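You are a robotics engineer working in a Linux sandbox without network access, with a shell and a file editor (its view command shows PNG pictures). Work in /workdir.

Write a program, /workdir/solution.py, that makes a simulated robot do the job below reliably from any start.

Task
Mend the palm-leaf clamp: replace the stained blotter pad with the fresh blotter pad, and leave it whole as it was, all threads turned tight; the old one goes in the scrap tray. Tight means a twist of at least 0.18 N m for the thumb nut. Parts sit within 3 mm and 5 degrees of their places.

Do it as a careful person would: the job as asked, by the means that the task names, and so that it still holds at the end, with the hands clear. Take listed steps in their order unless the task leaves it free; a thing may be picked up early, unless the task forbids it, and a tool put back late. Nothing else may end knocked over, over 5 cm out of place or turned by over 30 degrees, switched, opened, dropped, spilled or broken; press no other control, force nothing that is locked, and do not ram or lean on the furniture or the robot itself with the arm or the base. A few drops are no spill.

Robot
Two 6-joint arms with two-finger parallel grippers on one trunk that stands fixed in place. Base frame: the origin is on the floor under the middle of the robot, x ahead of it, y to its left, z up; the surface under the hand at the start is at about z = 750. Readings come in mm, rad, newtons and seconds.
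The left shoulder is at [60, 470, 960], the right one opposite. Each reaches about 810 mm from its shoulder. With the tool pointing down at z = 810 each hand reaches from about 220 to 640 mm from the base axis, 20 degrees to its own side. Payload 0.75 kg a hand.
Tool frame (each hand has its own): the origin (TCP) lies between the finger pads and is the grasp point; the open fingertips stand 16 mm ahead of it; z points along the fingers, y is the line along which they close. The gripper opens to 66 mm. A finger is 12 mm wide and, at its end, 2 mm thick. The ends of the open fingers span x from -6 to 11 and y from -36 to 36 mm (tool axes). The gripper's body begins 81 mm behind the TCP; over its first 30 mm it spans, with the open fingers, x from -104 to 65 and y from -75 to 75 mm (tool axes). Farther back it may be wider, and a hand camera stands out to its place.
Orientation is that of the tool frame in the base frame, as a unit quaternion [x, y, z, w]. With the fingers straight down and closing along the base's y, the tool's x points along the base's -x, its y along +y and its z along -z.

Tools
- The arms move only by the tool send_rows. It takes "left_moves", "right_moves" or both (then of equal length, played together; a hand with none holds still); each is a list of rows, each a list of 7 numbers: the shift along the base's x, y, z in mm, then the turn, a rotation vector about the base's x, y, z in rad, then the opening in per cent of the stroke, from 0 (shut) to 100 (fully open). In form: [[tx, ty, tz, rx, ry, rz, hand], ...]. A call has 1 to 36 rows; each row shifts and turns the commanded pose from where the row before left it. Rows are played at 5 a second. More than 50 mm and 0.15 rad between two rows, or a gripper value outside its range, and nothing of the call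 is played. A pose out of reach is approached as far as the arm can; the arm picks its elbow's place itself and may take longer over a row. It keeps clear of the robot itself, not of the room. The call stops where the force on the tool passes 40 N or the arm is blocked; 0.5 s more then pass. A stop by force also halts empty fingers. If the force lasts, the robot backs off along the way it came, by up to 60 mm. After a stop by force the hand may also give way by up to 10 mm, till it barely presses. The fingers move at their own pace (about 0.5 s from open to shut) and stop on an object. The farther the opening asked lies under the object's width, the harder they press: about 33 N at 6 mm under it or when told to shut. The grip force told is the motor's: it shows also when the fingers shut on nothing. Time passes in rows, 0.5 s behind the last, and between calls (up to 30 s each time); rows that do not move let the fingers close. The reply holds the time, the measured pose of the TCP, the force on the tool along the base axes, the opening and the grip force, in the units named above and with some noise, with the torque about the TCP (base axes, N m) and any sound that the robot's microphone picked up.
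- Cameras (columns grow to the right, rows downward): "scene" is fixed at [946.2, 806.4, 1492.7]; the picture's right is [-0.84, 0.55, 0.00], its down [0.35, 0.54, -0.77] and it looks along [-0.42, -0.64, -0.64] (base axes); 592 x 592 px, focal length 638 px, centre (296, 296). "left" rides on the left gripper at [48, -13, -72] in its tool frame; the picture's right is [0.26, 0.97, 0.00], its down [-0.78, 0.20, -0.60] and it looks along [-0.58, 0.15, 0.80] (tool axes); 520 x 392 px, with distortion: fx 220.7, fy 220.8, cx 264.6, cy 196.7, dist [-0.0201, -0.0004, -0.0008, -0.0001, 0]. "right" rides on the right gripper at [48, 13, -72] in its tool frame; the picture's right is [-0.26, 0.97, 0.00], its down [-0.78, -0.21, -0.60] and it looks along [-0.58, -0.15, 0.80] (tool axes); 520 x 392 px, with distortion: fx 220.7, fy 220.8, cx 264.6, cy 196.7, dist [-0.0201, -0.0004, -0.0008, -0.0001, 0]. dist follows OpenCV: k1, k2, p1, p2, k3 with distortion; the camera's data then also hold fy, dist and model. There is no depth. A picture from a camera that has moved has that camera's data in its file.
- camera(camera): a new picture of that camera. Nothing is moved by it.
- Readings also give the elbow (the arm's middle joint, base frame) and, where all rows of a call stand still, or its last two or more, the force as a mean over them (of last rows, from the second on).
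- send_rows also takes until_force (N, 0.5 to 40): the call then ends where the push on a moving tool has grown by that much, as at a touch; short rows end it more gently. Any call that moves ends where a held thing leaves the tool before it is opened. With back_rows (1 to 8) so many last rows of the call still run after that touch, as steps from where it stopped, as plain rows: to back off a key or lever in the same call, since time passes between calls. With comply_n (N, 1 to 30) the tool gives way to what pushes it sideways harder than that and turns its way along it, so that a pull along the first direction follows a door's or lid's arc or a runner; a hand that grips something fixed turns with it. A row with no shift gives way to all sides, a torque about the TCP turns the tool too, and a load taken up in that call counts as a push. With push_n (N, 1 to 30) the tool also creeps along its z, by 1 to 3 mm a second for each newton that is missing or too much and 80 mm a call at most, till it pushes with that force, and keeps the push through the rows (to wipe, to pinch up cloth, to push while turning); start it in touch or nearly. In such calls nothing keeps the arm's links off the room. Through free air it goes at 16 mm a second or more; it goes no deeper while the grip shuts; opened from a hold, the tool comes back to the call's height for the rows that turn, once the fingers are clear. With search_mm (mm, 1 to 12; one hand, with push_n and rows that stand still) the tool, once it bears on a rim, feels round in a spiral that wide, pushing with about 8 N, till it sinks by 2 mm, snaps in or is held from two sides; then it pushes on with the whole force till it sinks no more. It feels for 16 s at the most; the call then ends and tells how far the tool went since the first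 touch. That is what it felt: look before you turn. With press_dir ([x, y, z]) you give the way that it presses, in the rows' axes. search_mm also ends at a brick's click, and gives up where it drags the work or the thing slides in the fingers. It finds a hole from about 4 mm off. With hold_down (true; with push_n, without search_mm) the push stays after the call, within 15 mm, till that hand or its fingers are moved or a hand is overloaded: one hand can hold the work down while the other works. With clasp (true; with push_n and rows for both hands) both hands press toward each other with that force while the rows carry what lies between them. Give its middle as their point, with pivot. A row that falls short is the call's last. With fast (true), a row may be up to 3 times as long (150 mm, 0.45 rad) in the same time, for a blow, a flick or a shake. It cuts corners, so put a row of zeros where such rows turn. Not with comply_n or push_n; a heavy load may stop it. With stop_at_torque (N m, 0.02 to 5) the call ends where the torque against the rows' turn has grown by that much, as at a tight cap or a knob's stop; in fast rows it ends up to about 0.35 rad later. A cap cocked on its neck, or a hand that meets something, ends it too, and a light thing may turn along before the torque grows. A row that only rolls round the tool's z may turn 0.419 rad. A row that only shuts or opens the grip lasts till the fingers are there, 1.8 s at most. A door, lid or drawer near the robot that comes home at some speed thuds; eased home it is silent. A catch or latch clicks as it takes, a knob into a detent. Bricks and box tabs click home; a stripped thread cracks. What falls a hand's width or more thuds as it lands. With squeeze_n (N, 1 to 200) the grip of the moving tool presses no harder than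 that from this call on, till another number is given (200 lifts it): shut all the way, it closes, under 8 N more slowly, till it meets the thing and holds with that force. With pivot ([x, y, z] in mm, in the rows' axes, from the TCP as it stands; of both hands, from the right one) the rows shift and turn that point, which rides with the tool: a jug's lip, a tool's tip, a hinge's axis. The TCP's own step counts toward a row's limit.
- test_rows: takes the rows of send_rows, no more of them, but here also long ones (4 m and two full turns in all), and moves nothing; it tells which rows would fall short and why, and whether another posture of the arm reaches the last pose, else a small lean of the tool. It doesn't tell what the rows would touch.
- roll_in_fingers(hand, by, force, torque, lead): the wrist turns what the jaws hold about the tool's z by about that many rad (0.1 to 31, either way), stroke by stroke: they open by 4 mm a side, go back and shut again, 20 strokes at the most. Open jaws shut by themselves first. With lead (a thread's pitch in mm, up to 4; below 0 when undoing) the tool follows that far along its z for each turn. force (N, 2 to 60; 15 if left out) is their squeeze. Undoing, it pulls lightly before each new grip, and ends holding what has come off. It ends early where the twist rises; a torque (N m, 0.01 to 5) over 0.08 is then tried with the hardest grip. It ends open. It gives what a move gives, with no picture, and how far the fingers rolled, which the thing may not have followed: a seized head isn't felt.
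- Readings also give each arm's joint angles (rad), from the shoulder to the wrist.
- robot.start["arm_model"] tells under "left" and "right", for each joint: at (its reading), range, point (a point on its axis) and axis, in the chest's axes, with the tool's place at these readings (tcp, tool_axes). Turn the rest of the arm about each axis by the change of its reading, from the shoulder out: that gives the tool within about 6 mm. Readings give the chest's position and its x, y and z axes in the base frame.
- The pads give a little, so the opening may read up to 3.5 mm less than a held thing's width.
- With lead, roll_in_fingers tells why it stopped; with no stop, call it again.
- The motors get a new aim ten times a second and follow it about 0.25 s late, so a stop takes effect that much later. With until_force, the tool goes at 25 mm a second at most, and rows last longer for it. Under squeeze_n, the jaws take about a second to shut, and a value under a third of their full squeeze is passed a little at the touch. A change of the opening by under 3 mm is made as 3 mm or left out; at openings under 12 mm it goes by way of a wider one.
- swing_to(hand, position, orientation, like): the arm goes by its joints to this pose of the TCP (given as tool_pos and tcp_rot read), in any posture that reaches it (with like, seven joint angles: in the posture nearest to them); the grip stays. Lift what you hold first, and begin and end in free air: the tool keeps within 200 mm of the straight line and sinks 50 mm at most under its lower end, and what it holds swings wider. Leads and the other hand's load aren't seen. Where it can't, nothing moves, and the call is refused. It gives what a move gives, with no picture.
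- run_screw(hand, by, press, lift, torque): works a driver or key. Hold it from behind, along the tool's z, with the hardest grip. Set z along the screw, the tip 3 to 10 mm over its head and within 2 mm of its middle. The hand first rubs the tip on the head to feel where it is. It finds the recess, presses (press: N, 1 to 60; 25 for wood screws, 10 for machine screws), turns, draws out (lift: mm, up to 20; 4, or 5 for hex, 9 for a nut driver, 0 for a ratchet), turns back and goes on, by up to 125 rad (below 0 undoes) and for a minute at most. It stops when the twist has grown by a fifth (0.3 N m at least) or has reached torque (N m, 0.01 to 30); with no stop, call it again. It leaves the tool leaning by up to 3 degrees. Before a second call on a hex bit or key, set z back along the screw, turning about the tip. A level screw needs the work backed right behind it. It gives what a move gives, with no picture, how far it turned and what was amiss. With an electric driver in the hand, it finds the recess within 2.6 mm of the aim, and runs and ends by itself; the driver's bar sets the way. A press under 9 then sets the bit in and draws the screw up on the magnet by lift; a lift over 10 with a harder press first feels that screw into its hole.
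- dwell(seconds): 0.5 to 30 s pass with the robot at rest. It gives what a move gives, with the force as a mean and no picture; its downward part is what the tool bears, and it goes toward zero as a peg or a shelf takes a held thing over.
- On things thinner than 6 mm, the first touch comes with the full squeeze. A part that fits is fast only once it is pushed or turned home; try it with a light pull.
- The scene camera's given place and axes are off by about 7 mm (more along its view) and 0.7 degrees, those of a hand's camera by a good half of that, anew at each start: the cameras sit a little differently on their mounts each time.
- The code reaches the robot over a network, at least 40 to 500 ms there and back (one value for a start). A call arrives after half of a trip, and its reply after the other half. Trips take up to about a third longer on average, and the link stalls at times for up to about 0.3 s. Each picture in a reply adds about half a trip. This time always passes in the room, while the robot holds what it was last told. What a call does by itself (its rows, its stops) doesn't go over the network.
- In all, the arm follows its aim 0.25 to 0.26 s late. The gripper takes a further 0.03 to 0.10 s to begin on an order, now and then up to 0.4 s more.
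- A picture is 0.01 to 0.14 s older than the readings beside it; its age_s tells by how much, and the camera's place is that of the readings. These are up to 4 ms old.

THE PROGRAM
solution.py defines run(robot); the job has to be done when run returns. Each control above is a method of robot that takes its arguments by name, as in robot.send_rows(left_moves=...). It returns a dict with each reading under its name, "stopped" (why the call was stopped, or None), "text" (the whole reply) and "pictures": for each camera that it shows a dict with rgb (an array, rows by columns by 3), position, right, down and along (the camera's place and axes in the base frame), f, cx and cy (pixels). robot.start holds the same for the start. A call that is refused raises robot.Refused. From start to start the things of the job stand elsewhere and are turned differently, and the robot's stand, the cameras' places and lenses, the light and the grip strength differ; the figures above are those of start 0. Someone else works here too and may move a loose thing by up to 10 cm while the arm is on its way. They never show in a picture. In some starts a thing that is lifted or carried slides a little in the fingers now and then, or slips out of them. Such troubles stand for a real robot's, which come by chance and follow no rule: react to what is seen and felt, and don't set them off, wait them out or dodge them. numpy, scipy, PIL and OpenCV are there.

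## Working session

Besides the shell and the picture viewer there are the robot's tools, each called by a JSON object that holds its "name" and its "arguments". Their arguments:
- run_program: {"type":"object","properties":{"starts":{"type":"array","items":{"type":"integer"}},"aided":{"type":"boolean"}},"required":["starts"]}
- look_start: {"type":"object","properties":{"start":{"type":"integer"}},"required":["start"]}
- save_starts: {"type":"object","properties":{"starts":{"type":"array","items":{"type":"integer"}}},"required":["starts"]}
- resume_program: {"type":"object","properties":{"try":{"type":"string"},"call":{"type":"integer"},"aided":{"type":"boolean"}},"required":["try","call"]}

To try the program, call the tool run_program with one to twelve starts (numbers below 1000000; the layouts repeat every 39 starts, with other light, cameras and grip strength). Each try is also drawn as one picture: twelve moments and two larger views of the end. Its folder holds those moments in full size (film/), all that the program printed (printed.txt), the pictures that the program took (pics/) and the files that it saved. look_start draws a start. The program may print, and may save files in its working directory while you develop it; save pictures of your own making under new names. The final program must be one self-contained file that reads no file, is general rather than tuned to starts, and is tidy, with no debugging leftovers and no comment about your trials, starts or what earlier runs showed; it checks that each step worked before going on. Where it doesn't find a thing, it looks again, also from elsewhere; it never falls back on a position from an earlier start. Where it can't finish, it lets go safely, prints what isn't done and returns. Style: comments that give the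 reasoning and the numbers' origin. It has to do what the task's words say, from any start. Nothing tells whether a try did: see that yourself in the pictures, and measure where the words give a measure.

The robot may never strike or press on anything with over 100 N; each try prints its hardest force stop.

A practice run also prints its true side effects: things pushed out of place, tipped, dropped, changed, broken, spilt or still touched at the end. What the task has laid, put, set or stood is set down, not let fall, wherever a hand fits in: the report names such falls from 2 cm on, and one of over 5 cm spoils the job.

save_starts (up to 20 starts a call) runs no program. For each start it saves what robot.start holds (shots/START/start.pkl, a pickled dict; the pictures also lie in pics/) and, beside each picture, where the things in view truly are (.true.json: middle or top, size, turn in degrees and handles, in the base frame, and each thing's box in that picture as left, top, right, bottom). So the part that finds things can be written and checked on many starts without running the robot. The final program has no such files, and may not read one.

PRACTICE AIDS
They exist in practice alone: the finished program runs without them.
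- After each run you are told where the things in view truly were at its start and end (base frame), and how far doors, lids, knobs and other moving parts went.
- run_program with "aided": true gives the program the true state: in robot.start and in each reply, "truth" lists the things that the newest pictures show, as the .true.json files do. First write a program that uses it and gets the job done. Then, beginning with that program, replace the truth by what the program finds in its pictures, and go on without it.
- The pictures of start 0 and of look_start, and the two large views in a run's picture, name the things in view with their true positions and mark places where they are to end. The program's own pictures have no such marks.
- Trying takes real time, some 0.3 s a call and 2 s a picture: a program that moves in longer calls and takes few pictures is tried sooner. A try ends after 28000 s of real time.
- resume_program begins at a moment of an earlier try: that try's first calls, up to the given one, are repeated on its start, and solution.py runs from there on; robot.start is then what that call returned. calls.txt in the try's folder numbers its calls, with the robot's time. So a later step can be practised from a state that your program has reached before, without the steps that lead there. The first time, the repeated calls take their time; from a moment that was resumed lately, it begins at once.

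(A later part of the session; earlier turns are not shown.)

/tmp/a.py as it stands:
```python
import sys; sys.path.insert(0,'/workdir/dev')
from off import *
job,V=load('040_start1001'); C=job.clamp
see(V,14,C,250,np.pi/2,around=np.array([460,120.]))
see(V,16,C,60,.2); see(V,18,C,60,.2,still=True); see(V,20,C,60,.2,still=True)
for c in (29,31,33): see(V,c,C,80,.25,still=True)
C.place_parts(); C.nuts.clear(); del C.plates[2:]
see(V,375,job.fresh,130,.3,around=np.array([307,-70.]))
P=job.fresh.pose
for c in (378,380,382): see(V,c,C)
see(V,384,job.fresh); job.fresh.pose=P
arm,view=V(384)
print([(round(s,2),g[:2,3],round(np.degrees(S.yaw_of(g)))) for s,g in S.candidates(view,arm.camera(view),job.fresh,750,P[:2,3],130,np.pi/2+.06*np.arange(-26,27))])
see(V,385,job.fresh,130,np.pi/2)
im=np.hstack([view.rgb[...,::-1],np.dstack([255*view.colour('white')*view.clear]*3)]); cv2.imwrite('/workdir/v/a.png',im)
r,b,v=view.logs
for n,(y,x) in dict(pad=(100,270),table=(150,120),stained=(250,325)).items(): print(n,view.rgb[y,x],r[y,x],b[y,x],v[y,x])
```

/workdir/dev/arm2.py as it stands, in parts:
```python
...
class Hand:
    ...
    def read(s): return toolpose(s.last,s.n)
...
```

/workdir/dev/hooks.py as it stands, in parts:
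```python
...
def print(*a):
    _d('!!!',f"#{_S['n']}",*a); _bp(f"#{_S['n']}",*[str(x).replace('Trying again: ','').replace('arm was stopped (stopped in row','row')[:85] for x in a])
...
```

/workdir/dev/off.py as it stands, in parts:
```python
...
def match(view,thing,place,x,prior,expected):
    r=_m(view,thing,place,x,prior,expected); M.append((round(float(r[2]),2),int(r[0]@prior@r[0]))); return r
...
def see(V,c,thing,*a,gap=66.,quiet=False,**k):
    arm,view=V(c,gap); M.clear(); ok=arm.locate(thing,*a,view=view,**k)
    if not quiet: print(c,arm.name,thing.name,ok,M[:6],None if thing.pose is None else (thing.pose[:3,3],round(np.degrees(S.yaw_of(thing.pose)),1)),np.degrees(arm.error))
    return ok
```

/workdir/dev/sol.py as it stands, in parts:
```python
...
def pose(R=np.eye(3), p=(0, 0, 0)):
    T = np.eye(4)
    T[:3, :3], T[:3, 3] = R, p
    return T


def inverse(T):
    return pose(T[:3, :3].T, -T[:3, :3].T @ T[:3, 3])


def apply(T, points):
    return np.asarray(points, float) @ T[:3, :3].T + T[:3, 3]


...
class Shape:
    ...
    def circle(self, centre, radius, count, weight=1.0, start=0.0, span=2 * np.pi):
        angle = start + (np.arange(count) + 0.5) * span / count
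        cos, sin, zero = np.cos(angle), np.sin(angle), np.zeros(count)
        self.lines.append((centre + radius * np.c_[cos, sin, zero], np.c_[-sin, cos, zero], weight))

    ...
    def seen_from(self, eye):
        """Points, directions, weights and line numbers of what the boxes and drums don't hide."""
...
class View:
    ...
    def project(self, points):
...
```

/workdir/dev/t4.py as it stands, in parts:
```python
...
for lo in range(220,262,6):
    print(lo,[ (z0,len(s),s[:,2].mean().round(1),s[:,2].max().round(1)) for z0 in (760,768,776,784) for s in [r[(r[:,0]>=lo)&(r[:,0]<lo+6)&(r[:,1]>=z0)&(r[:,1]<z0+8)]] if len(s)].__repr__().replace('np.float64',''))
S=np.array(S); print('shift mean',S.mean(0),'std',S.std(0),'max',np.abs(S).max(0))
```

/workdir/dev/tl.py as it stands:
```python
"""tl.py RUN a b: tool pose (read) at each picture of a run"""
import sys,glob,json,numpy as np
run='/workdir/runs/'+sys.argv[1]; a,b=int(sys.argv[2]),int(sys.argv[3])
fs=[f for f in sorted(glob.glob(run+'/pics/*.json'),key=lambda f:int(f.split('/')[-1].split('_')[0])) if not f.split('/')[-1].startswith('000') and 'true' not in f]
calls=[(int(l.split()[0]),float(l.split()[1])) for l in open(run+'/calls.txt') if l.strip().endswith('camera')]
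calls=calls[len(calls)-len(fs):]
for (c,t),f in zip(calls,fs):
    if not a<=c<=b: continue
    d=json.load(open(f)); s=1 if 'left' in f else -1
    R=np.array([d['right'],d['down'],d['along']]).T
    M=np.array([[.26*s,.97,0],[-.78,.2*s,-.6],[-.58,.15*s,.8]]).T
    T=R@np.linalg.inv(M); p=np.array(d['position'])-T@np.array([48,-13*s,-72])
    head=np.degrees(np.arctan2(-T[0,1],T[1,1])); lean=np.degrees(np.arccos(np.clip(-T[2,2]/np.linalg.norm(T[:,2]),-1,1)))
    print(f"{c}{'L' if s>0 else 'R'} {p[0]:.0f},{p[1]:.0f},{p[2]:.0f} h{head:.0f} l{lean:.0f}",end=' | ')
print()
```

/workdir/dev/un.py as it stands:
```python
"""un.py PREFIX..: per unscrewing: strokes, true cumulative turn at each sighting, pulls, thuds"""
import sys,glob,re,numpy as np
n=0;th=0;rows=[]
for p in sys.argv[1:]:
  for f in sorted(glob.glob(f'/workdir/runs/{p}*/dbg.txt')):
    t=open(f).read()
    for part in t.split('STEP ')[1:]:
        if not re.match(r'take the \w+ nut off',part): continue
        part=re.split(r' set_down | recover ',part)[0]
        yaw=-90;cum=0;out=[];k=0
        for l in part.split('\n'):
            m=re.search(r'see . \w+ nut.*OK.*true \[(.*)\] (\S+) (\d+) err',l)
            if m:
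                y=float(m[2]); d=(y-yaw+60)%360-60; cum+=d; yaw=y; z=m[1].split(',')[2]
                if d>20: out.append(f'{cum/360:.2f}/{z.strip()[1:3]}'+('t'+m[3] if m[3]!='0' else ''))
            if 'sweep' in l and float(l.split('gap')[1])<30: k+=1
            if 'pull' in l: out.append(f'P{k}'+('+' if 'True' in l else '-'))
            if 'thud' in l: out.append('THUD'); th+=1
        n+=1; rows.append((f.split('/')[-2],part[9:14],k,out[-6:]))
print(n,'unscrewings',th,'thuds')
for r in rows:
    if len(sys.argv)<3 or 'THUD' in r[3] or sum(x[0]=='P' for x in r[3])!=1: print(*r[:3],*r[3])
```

View /workdir/v/a.png

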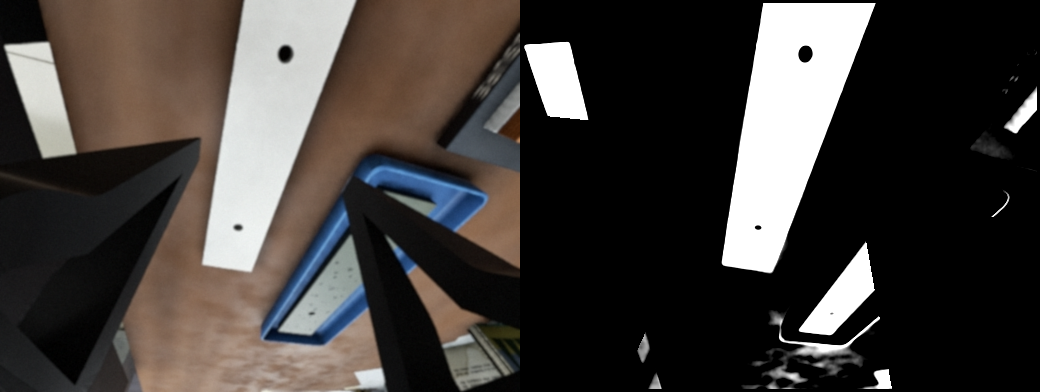

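```bash
cd /workdir && cat >> /tmp/a.py <<'E'
job.fresh.pose=P
_f=S.fit; FF=[]
def fit(view,sf,place,x,prior,image,reaches,falling=False):
    r=_f(view,sf,place,x,prior,image,reaches,falling); FF.append((r,place,sf)); print(falling,r[0][6:9],r[2]); return r
S.fit=fit
see(V,384,job.fresh)
r,place,sf=FF[1]; T=place(r[0]); eye=S.inverse(T)[:3,3]; pts,al,w,num=sf(eye).seen_from(eye); px=view.project(S.apply(T,pts))
k=7; im=cv2.resize(view.rgb[...,::-1].astype('u1'),None,fx=k,fy=k,interpolation=cv2.INTER_CUBIC)
for p,ww in zip(px,w): cv2.circle(im,tuple(((p+.5)*k).astype(int)),2,(0,0,255) if ww>=1 else (0,255,0),-1)
cv2.imwrite('/workdir/v/a.png',np.hstack([im[20*k:90*k,230*k:350*k],im[210*k:280*k,195*k:275*k]]))
E
python /tmp/a.py 2>&1 | tail -46 | head -14| sed 's/np.float64//g; s/array//g'
```

```text
stained [ 64. 102. 153.] -0.40462446 0.37107038 4.710797
True [3.45 0.28 0.03] [1. 1.]
False [ 1.78  0.64 -0.03] [0.44 0.86]
False [ 1.78  0.64 -0.03] [0.44 0.86]
False [ 1.77  0.64 -0.03] [0.44 0.86]
False [ 1.78  0.64 -0.03] [0.44 0.86]
False [ 1.78  0.64 -0.03] [0.44 0.86]
False [-1.53  0.57 -0.03] [0.32 0.91]
False [ 1.78  0.64 -0.03] [0.44 0.86]
False [ 1.78  0.64 -0.03] [0.44 0.86]
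False [ 1.78  0.64 -0.03] [0.44 0.86]
False [-1.37  0.58 -0.03] [0.35 0.92]
False [-6.55  0.41 -0.03] [0.13 0.84]
False [-6.53  0.4  -0.03] [0.17 0.85]
```

View /workdir/v/a.png

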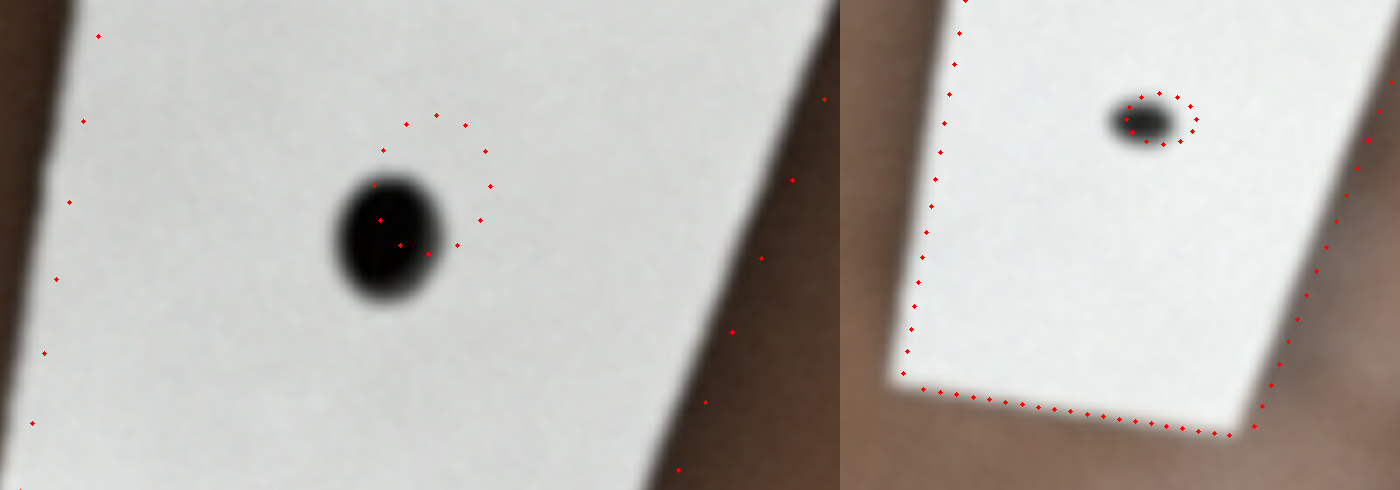

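```bash
cd /workdir && sed -i 's/FF.append((r,place,sf))/FF.append((r,place(r[0]),sf))/; s/r,place,sf=FF\[1\]; T=place(r\[0\])/r,T,sf=FF[1]/' /tmp/a.py && python /tmp/a.py 2>&1 | tail -1 | sed 's/np.float64//g; s/array//g'
```

```text
384 left fresh pad False [(0.65, 4), (0.65, 4)] (([307.88, -71.59, 750.01]), (89.7)) [-0.81  0.64 -1.66  2.88  1.93  1.69]
```

View /workdir/v/a.png

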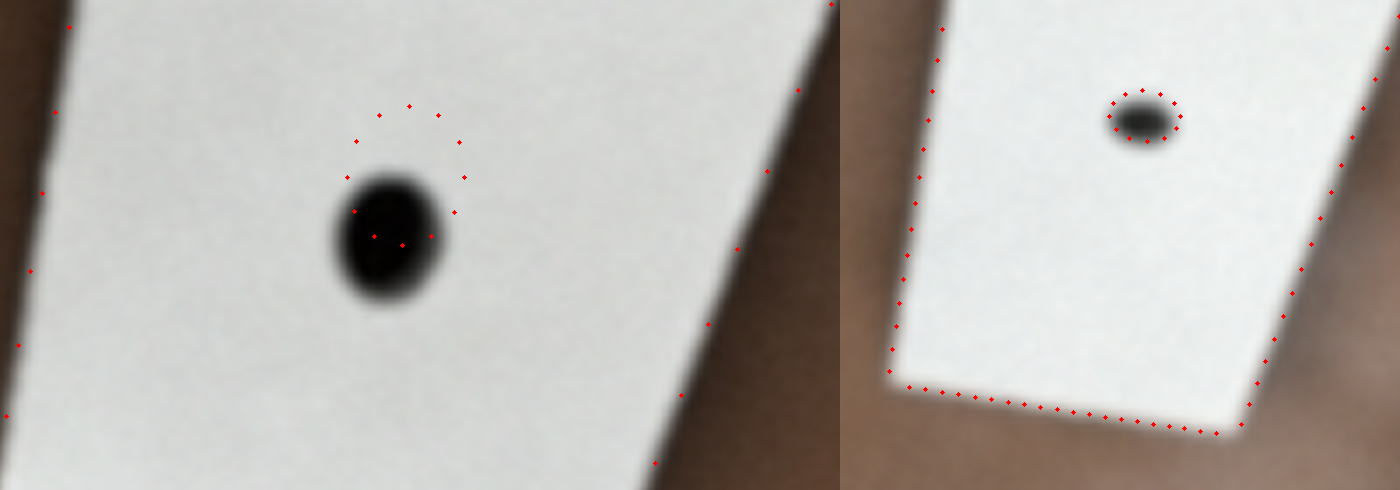

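```bash
cd /workdir && python - <<'E' 2>&1 | sed 's/np.float64//g; s/array//g' | tail -12
src=open('/tmp/a.py').read().split("see(V,384,job.fresh); job")[0]
exec(src)
arm=job.arms[0]; e,d,lf=arm.error.copy(),arm.doubt.copy(),arm.looked_from
print(np.sqrt(np.diag(d))[:6]*1e3)
for s in (0,.002,.003,.005,.01):
  for c in (384,428):
    job.fresh.pose=P if c==384 else S.pose(p=(-10,-4,0))@P; arm.error,arm.doubt,arm.looked_from=e.copy(),d.copy(),lf; arm.doubt[:6,:6]+=np.eye(6)*s*s
    print(s,end=' '); see(V,c,job.fresh)
E
cat > dev/ff.py <<'E'
"""ff.py PREFIX..: plain sightings that failed or scored low"""
import sys,glob,re,numpy as np,collections
n=collections.Counter(); low=collections.Counter()
for p in sys.argv[1:]:
  for f in sorted(glob.glob(f'/workdir/runs/{p}*/dbg.txt')):
    for l in open(f):
        m=re.match(r'  #(\d+) see (.) ([a-z ]+?) (still)? (askew)? \[(.*?)\] (OK|FAIL)(.*)',l)
        if not m or m[5] or int(m[1])<40: continue
        s=eval('['+m[6]+']'); k='nut' if 'nut' in m[3] else 'clamp' if m[3]=='clamp' else 'plate'; n[k]+=1
        if s and .55<s[0][0]<.82:
            low[k,m[7]]+=1
            if m[7]=='FAIL': print(f.split('/')[-2],l.strip()[:140])
print(n,low)
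E
python dev/ff.py 030 036 039 041
```

```text
382 left clamp True [(0.97, 0)] (([460.78, 111.4 , 750.01]), (90.5)) [-0.79  0.59 -1.63  2.83  1.88  1.71]
[ 8.48  6.43 11.5   2.3   5.46 13.37]
0 384 left fresh pad False [(0.69, 1), (0.69, 1)] (([307.88, -71.59, 750.01]), (89.7)) [-0.79  0.59 -1.63  2.83  1.88  1.71]
0 428 left fresh pad False [(0.71, 2), (0.7, 2)] (([297.88, -75.59, 750.01]), (89.7)) [-0.79  0.59 -1.63  2.83  1.88  1.71]
0.002 384 left fresh pad True [(0.76, 1)] (([306.8 , -75.27, 750.  ]), (90.3)) [-0.81  0.44 -1.7   2.87  1.78  1.69]
0.002 428 left fresh pad True [(0.77, 1)] (([297.02, -80.67, 750.  ]), (90.4)) [-0.81  0.43 -1.71  2.87  1.77  1.69]
0.003 384 left fresh pad True [(0.8, 1)] (([306.83, -75.74, 750.  ]), (90.3)) [-0.81  0.46 -1.75  2.89  1.77  1.7 ]
0.003 428 left fresh pad True [(0.8, 1)] (([297.03, -81.05, 750.  ]), (90.5)) [-0.81  0.45 -1.75  2.89  1.76  1.7 ]
0.005 384 left fresh pad True [(0.8, 0)] (([306.78, -76.18, 750.  ]), (90.4)) [-0.81  0.48 -1.78  2.93  1.74  1.71]
0.005 428 left fresh pad True [(0.8, 0)] (([296.94, -81.33, 750.  ]), (90.5)) [-0.81  0.46 -1.78  2.93  1.74  1.7 ]
0.01 384 left fresh pad True [(0.82, 0)] (([306.55, -76.6 , 750.  ]), (90.4)) [-0.82  0.49 -1.78  3.02  1.7   1.7 ]
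0.01 428 left fresh pad True [(0.8, 0)] (([296.7 , -81.82, 750.  ]), (90.5)) [-0.82  0.47 -1.78  3.03  1.7   1.7 ]
030_start41 #446 see l top pad   [(0.72, 4), (0.46, 0)] FAIL [345.6 247.8 766. ] 90.2 true [346.0, 246.0, 771.0] -90.0 0 err [ 0.53  0.    0.07 -1.14 -0
030_start50 #41 see r fresh pad   [(0.6, 1), (0.5, 0)] FAIL true [614.0, -194.0, 755.0] -84.0 0 err [ 1.17 -0.34  0.33 -2.11  0.36  3.25] 0.7s
030_start50 #377 see r fresh pad   [(0.72, 0), (0.72, 0)] FAIL [ 612.1 -195.2  750. ] 96.6 true [614.0, -194.0, 755.0] -84.0 0 err [ 0.88  0.4  -0.89 -1
030_start76 #639 see l right nut   [(0.67, 0)] FAIL [304.7 236.3 750.6] -2.2 true [297.0, 241.0, 758.0] 156.0 0 err [-1.84 -0.11 -0.46  5.51 -1.55  1.05
030_start76 #640 see l right nut   [(0.69, 0)] FAIL [304.7 236.3 750.6] -2.2 true [297.0, 241.0, 758.0] 156.0 0 err [-1.84 -0.11 -0.46  5.51 -1.55  1.05
036_start80 #491 see l clamp   [(0.71, 0), (0.71, 0)] FAIL [510.1 115.7 750. ] 89.9 true [510.0, 115.0, 797.0] -90.0 0 err [ 0.38  0.03 -0.37 -0.96  0.2
036_start80 #494 see l clamp   [(0.7, 0), (0.7, 0)] FAIL [510.9 115.9 750. ] 90.0 true [510.0, 115.0, 797.0] -90.0 0 err [ 0.38  0.04 -0.38 -1.01  0.2  
036_start80 #495 see l clamp   [(0.7, 0), (0.7, 0)] FAIL [510.9 115.9 750. ] 90.0 true [510.0, 115.0, 797.0] -90.0 0 err [ 0.38  0.04 -0.38 -1.01  0.2  
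039_start118 #401 see r fresh pad   [(0.66, 0), (0.66, 0)] FAIL [310.9 -70.  750. ] 89.7 true [315.0, -75.0, 755.0] 88.0 0 err [-0.22  0.71 -1.76  1.33  
039_start131 #550 see l clamp   [(0.7, 1), (0.7, 1)] FAIL [453.5  61.3 750. ] 90.1 true [460.0, 65.0, 797.0] -90.0 0 err [ 0.01  0.09 -0.33  0.75  1.72  
039_start88 #397 see l left nut   [(0.67, 40), (0.67, 3)] FAIL [302.9 -33.4 752.8] 1.1 true [307.0, -33.0, 758.0] 158.0 0 err [-1.56 -0.33  0.45  4.47 -
039_start88 #398 see l right nut   [(0.69, 0), (0.61, 3)] FAIL [302.3   3.7 751.6] 1.1 true [306.0, 5.0, 758.0] 169.0 0 err [-1.56 -0.33  0.45  4.47 -0.
039_start88 #403 see l left nut   [(0.61, 0), (0.6, 0)] FAIL [302.9 -33.4 752.8] 1.1 true [307.0, -33.0, 758.0] 158.0 0 err [-1.56 -0.33  0.45  4.47 -0.
039_start88 #407 see l left nut   [(0.68, 0), (0.29, 23)] FAIL [302.9 -33.4 752.8] 1.1 true [307.0, -33.0, 758.0] 158.0 0 err [-1.54 -0.33  0.47  4.48 -
039_start88 #408 see l right nut   [(0.67, 0), (0.35, 0)] FAIL [302.3   3.7 751.6] 1.1 true [306.0, 5.0, 758.0] 169.0 0 err [-1.54 -0.33  0.47  4.48 -0.
039_start88 #450 see l pale bundle   [(0.72, 0)] FAIL [250.7 198.6 776. ] 90.4 true [257.0, 185.0, 782.0] -91.0 0 err [-1.54 -0.32  0.43  4.48 -0.23  0.
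041_start1001 #440 see l fresh pad   [(0.72, 1), (0.67, 0)] FAIL [293.7 -72.6 750. ] 90.2 true [292.0, -76.0, 755.0] 90.0 0 err [-0.86 -0.19 -0.28  3.19  
Counter({'nut': 3807, 'clamp': 1209, 'plate': 871}) Counter({('clamp', 'OK'): 42, ('plate', 'OK'): 18, ('nut', 'FAIL'): 7, ('plate', 'FAIL'): 6, ('clamp', 'FAIL'): 4, ('nut', 'OK'): 3})
```

```bash
cd /workdir
python - <<'E'
import glob,re,numpy as np
R=[]
for f in sorted(glob.glob('/workdir/runs/03[069]*/dbg.txt')+glob.glob('/workdir/runs/041*/dbg.txt')):
    for l in open(f):
        m=re.match(r'     #(\d+) (move|down) . \[.*?\] miss \[(.*?)\].* r (\d+)',l)
        if m: d=np.array(m[3].split(),float); R.append((np.hypot(*d[:2]),d[2],int(m[4]),f.split('/')[-2],m[1]))
print(len(R)); print([(round(float(r[0]),1),)+r[2:] for r in sorted(R,key=lambda r:-r[0])[:10]]); print([(float(r[1]),)+r[2:] for r in sorted(R,key=lambda r:r[1])[:10]]); print([(float(r[1]),)+r[2:] for r in sorted(R,key=lambda r:-r[1])[:10]])
E
python dev/tl.py 040_start1012 385 560; python dev/tl.py 040_start1013 700 1010 | sed -E 's/ l[0-9]+//g'
```

```text
7695
[(230.7, 539, '036_start79', '459'), (199.2, 577, '039_start119', '452'), (197.7, 585, '041_start1036', '452'), (197.1, 583, '036_start100', '479'), (191.5, 286, '039_start117', '353'), (185.8, 281, '039_start117', '286'), (184.2, 499, '039_start88', '392'), (177.2, 319, '030_start77', '356'), (173.7, 530, '030_start89', '608'), (168.6, 573, '030_start41', '434')]
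[(-86.3, 583, '036_start100', '479'), (-82.1, 585, '041_start1036', '452'), (-79.0, 520, '041_start1005', '544'), (-77.3, 539, '036_start79', '459'), (-76.8, 577, '039_start119', '452'), (-75.7, 530, '030_start89', '608'), (-67.6, 573, '030_start41', '434'), (-62.4, 460, '039_start108', '377'), (-30.7, 504, '030_start82', '452'), (-17.8, 549, '030_start76', '375')]
[(98.7, 383, '030_start76', '108'), (80.4, 528, '036_start88', '194'), (78.3, 578, '041_start1012', '330'), (69.7, 281, '039_start117', '286'), (67.0, 286, '039_start117', '353'), (54.2, 319, '030_start77', '356'), (31.1, 453, '030_start71', '191'), (30.4, 297, '039_start146', '276'), (17.1, 580, '039_start88', '400'), (16.6, 578, '041_start1012', '699')]
393L 517,132,909 h-94 l5 | 395L 515,136,863 h-94 l6 | 397L 516,135,865 h-94 l6 | 399L 350,-20,823 h-95 l6 | 401L 357,-33,820 h-95 l4 | 404L 356,-34,780 h-96 l3 | 405L 356,-34,780 h-96 l3 | 407L 308,-60,823 h-97 l4 | 412L 309,-59,780 h-97 l4 | 416L 308,-60,798 h-97 l4 | 418L 515,138,876 h-94 l3 | 425L 517,135,862 h-95 l3 | 427L 516,135,875 h-94 l3 | 430L 514,135,856 h-95 l2 | 432L 514,135,852 h-95 l2 | 434L 514,135,852 h-95 l2 | 436L 515,136,876 h-95 l2 | 440L 515,135,856 h-95 l2 | 442L 514,135,852 h-95 l2 | 444L 514,135,851 h-95 l2 | 446L 515,134,876 h-95 l2 | 449L 513,137,855 h-95 l1 | 451L 514,136,847 h-95 l2 | 453L 512,136,842 h-96 l6 | 455L 513,137,865 h-95 l6 | 459L 510,137,849 h-96 l15 | 461L 510,137,846 h-96 l15 | 463L 510,137,846 h-96 l16 | 465L 511,138,869 h-96 l16 | 468L 513,136,855 h-96 l16 | 470L 513,137,870 h-95 l16 | 473L 509,137,849 h-96 l16 | 475L 509,137,845 h-96 l17 | 477L 509,137,845 h-96 l18 | 479L 509,137,869 h-96 l17 | 483L 511,135,854 h-96 l18 | 485L 511,135,868 h-96 l18 | 488L 512,136,854 h-96 l19 | 493L 343,-19,790 h-97 l19 | 499L 345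,-24,806 h-97 l21 | 501L 518,137,898 h-93 l6 | 503L 516,134,867 h-94 l6 | 505L 514,135,864 h-94 l6 | 507L 351,-28,825 h-95 l6 | 510L 354,-28,781 h-95 l6 | 514L 354,-26,796 h-95 l6 | 516L 516,136,876 h-93 l6 | 520L 515,134,857 h-94 l6 | 522L 515,134,849 h-94 l6 | 524L 516,134,844 h-94 l8 | 526L 515,135,869 h-93 l8 | 533L 514,132,857 h-93 l13 | 535L 515,133,843 h-94 l12 | 537L 515,133,829 h-94 l12 | 539L 514,134,814 h-94 l12 | 541L 516,133,809 h-94 l12 | 545L 516,133,852 h-94 l12 | 547L 517,136,899 h-93 l6 | 549L 516,135,871 h-94 l6 | 551L 515,135,869 h-94 l6 | 553L 341,321,859 h-96 l4 | 556L 337,319,810 h-97 l4 | 560L 336,318,813 h-97 l4 | 
703L 460,126,862 h0 | 709L 458,127,859 h-0 | 711L 460,127,863 h0 | 717L 459,126,863 h0 | 723L 459,126,862 h0 | 729L 459,126,863 h0 | 735L 459,126,862 h-0 | 741L 459,126,861 h-0 | 747L 460,126,860 h0 | 753L 459,125,860 h0 | 760L 459,126,860 h-0 | 770L 460,126,859 h-133 | 774L 455,-5,898 h-5 | 776L 454,-3,867 h-5 | 778L 293,91,824 h-90 | 780L 293,87,780 h-90 | 782L 293,87,772 h-90 | 785L 294,88,802 h-90 | 787L 456,-2,885 h-4 | 797L 457,-5,887 h-5 | 807L 457,-4,884 h-5 | 822L 457,-4,885 h-5 | 832L 457,-4,886 h-5 | 844L 455,-4,888 h-5 | 860L 457,-4,883 h-5 | 875L 457,-3,886 h-5 | 890L 457,-3,881 h-5 | 901L 292,89,796 h-90 | 908L 294,88,823 h-90 | 910L 457,-5,901 h-5 | 912L 447,-3,865 h-5 | 914L 293,88,824 h-90 | 917L 293,91,779 h-90 | 919L 292,89,774 h-90 | 921L 294,89,774 h-90 | 923L 292,92,772 h-90 | 925L 292,90,772 h-90 | 928L 291,89,803 h-90 | 930L 449,-2,881 h-4 | 943L 451,-4,865 h-5 | 945L 447,-4,866 h-5 | 950L 448,-3,865 h-5 | 952L 448,-3,865 h-5 | 957L 450,-4,864 h-5 | 959L 448,-4,863 h-5 | 964L 449,-4,865 h-5 | 969L 447,-4,864 h-5 | 974L 448,-3,863 h-5 | 976L 448,-4,862 h-5 | 981L 449,-3,864 h-5 | 983L 448,-3,863 h-5 | 988L 449,-4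,865 h-5 | 993L 449,-3,863 h-5 | 995L 449,-3,863 h-5 | 997L 447,-5,864 h-5 | 1002L 447,-1,864 h-5 | 1004L 447,-3,864 h-5 | 1009L 447,-3,862 h-5 | 
```

```bash
cd /workdir && ls && wc -l dev/p*.py && cat dev/build.sh
```

```text
bak
bak10
bak11
bak12
bak13
bak9
dev
pics
runs
shots
solution.py
start0
v
   127 dev/p1_geo.py
   549 dev/p2_vis.py
   437 dev/p3_arm.py
   867 dev/p4_job.py
    13 dev/pics.py
     9 dev/plot.py
    17 dev/pp.py
    12 dev/pull.py
  2031 total
#!/bin/bash
cd /workdir
cat dev/p1_geo.py dev/p2_vis.py dev/p3_arm.py dev/p4_job.py > dev/sol.py
if [ "$1" = final ]; then cp dev/sol.py solution.py; else cat dev/sol.py dev/hooks.py $1 > solution.py; fi
python -c "import ast;ast.parse(open('solution.py').read())"
```

```bash
cd /workdir && cat dev/p1_geo.py
```

```text
"""Mend the palm-leaf clamp: swap its stained blotter pad for the fresh one.

The two thumb nuts come off, the plates above the stained pad go onto a pile, the
stained pad goes into the scrap tray, and the clamp is built up again round the
fresh pad.  What only the other arm can reach is passed on by way of the table.

Two things make this hard.  The hand is not where the motors say, so every grip
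and every fit is aimed with the hand's own camera, by fitting the known shape of
the thing to the edges in the picture.  And the joints are soft and sticky, so the
commands are led by a model of sag and friction that is learnt as the arm moves.

Lengths are in mm and angles in rad; poses are 4 x 4 matrices in the base frame.
"""
import cv2
import numpy as np
from scipy.spatial.transform import Rotation

TABLE = 750.0

# The clamp: a bed with two posts, on which plates with two holes are stacked.
LENGTH = 250.0              # of every plate
BED = (290.0, 70.0, 15.0)
POST_AT = 65.0              # posts and holes lie this far either side of the middle
POST_TOP = 93.0             # over the table
POST_RADIUS, POST_FLAT = 3.0, 2.2     # radii of a post and of its top within the chamfer
HOLE_RADIUS = 4.2
NUT_RADIUS, NUT_HEIGHT, BORE_RADIUS = 13.8, 16.0, 2.8
COLLAR_RADIUS, COLLAR_HEIGHT = 8.7, 6.0       # the nut is a disc on a collar
PITCH = 1.0                 # of the thread
THREAD_TURNS = 5.5          # from tight to free
TRAY = (290.0, 100.0, 22.0)
TRAY_FLOOR = 4.0

# The hand and the arm.
STROKE = 66.0               # the gripper's full opening
TIP = 16.6                  # the fingertips stand this far ahead of the TCP
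NUT_DEPTH = 11.0            # a nut is turned about the point this far ahead of the TCP, 5 mm under its top
WRIST = 199.7               # from the wrist's centre to the TCP
FULL_REACH = 596.0          # shoulder to wrist; at 606 the elbow is straight
EASY_REACH = 578.0          # beyond this the nearly straight arm is hard to steer
LEAST_REACH = 280.0         # at 257 the elbow folds no further
STAND = (165.0, TABLE + 112)    # the robot keeps its hands off its own stand, so far forward and so high
UP = np.array([0.0, 0.0, 1.0])


class Mishap(Exception):
    """A step went wrong in a way that is worth another go."""


class Failure(Exception):
    """The job can't be finished."""


# ---------------------------------------------------------------- geometry

def rot(vector):
    return cv2.Rodrigues(np.array(vector, float))[0]


def rotvec(R):
    return Rotation.from_matrix(R).as_rotvec()


def pose(R=np.eye(3), p=(0, 0, 0)):
    T = np.eye(4)
    T[:3, :3], T[:3, 3] = R, p
    return T


def inverse(T):
    return pose(T[:3, :3].T, -T[:3, :3].T @ T[:3, 3])


def apply(T, points):
    return np.asarray(points, float) @ T[:3, :3].T + T[:3, 3]


def twist(x):
    return pose(rot(x[3:]), x[:3])


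def untwist(T):
    return np.r_[T[:3, 3], rotvec(T[:3, :3])]


def flat(x, y, z, yaw):
    return pose(rot(yaw * UP), (x, y, z))


def yaw_of(T):
    return np.arctan2(T[1, 0], T[0, 0])


def raised(T, height):
    return pose(p=height * UP) @ T


def turned(T, point, angle):
    """The pose turned about the vertical through the point."""
    R = rot(angle * UP)
    return pose(R, point - R @ point) @ T


def upright(T):
    return T[2, 2] < -0.9999


def between(A, B, share):
    turn = rotvec(B[:3, :3] @ A[:3, :3].T)
    return pose(rot(share * turn) @ A[:3, :3], A[:3, 3] + share * (B[:3, 3] - A[:3, 3]))


def apart(A, B):
    """Distance and angle between two poses."""
    return np.linalg.norm(A[:3, 3] - B[:3, 3]), np.linalg.norm(rotvec(A[:3, :3].T @ B[:3, :3]))


def hand_pose(point, heading, lean=0.0, ahead=0.0):
    """The hand pointing down, its camera looking toward heading and its fingers leaning that
    way.  They close level, across the heading; point lies on their axis, ahead of the TCP."""
    R = rot(heading * UP) @ np.diag([-1.0, 1.0, -1.0]) @ rot([0, -lean, 0])
    return pose(R, point - ahead * R[:, 2])


def ramp(x, zero, one):
    return np.clip((x - zero) / (one - zero), 0, 1)
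```

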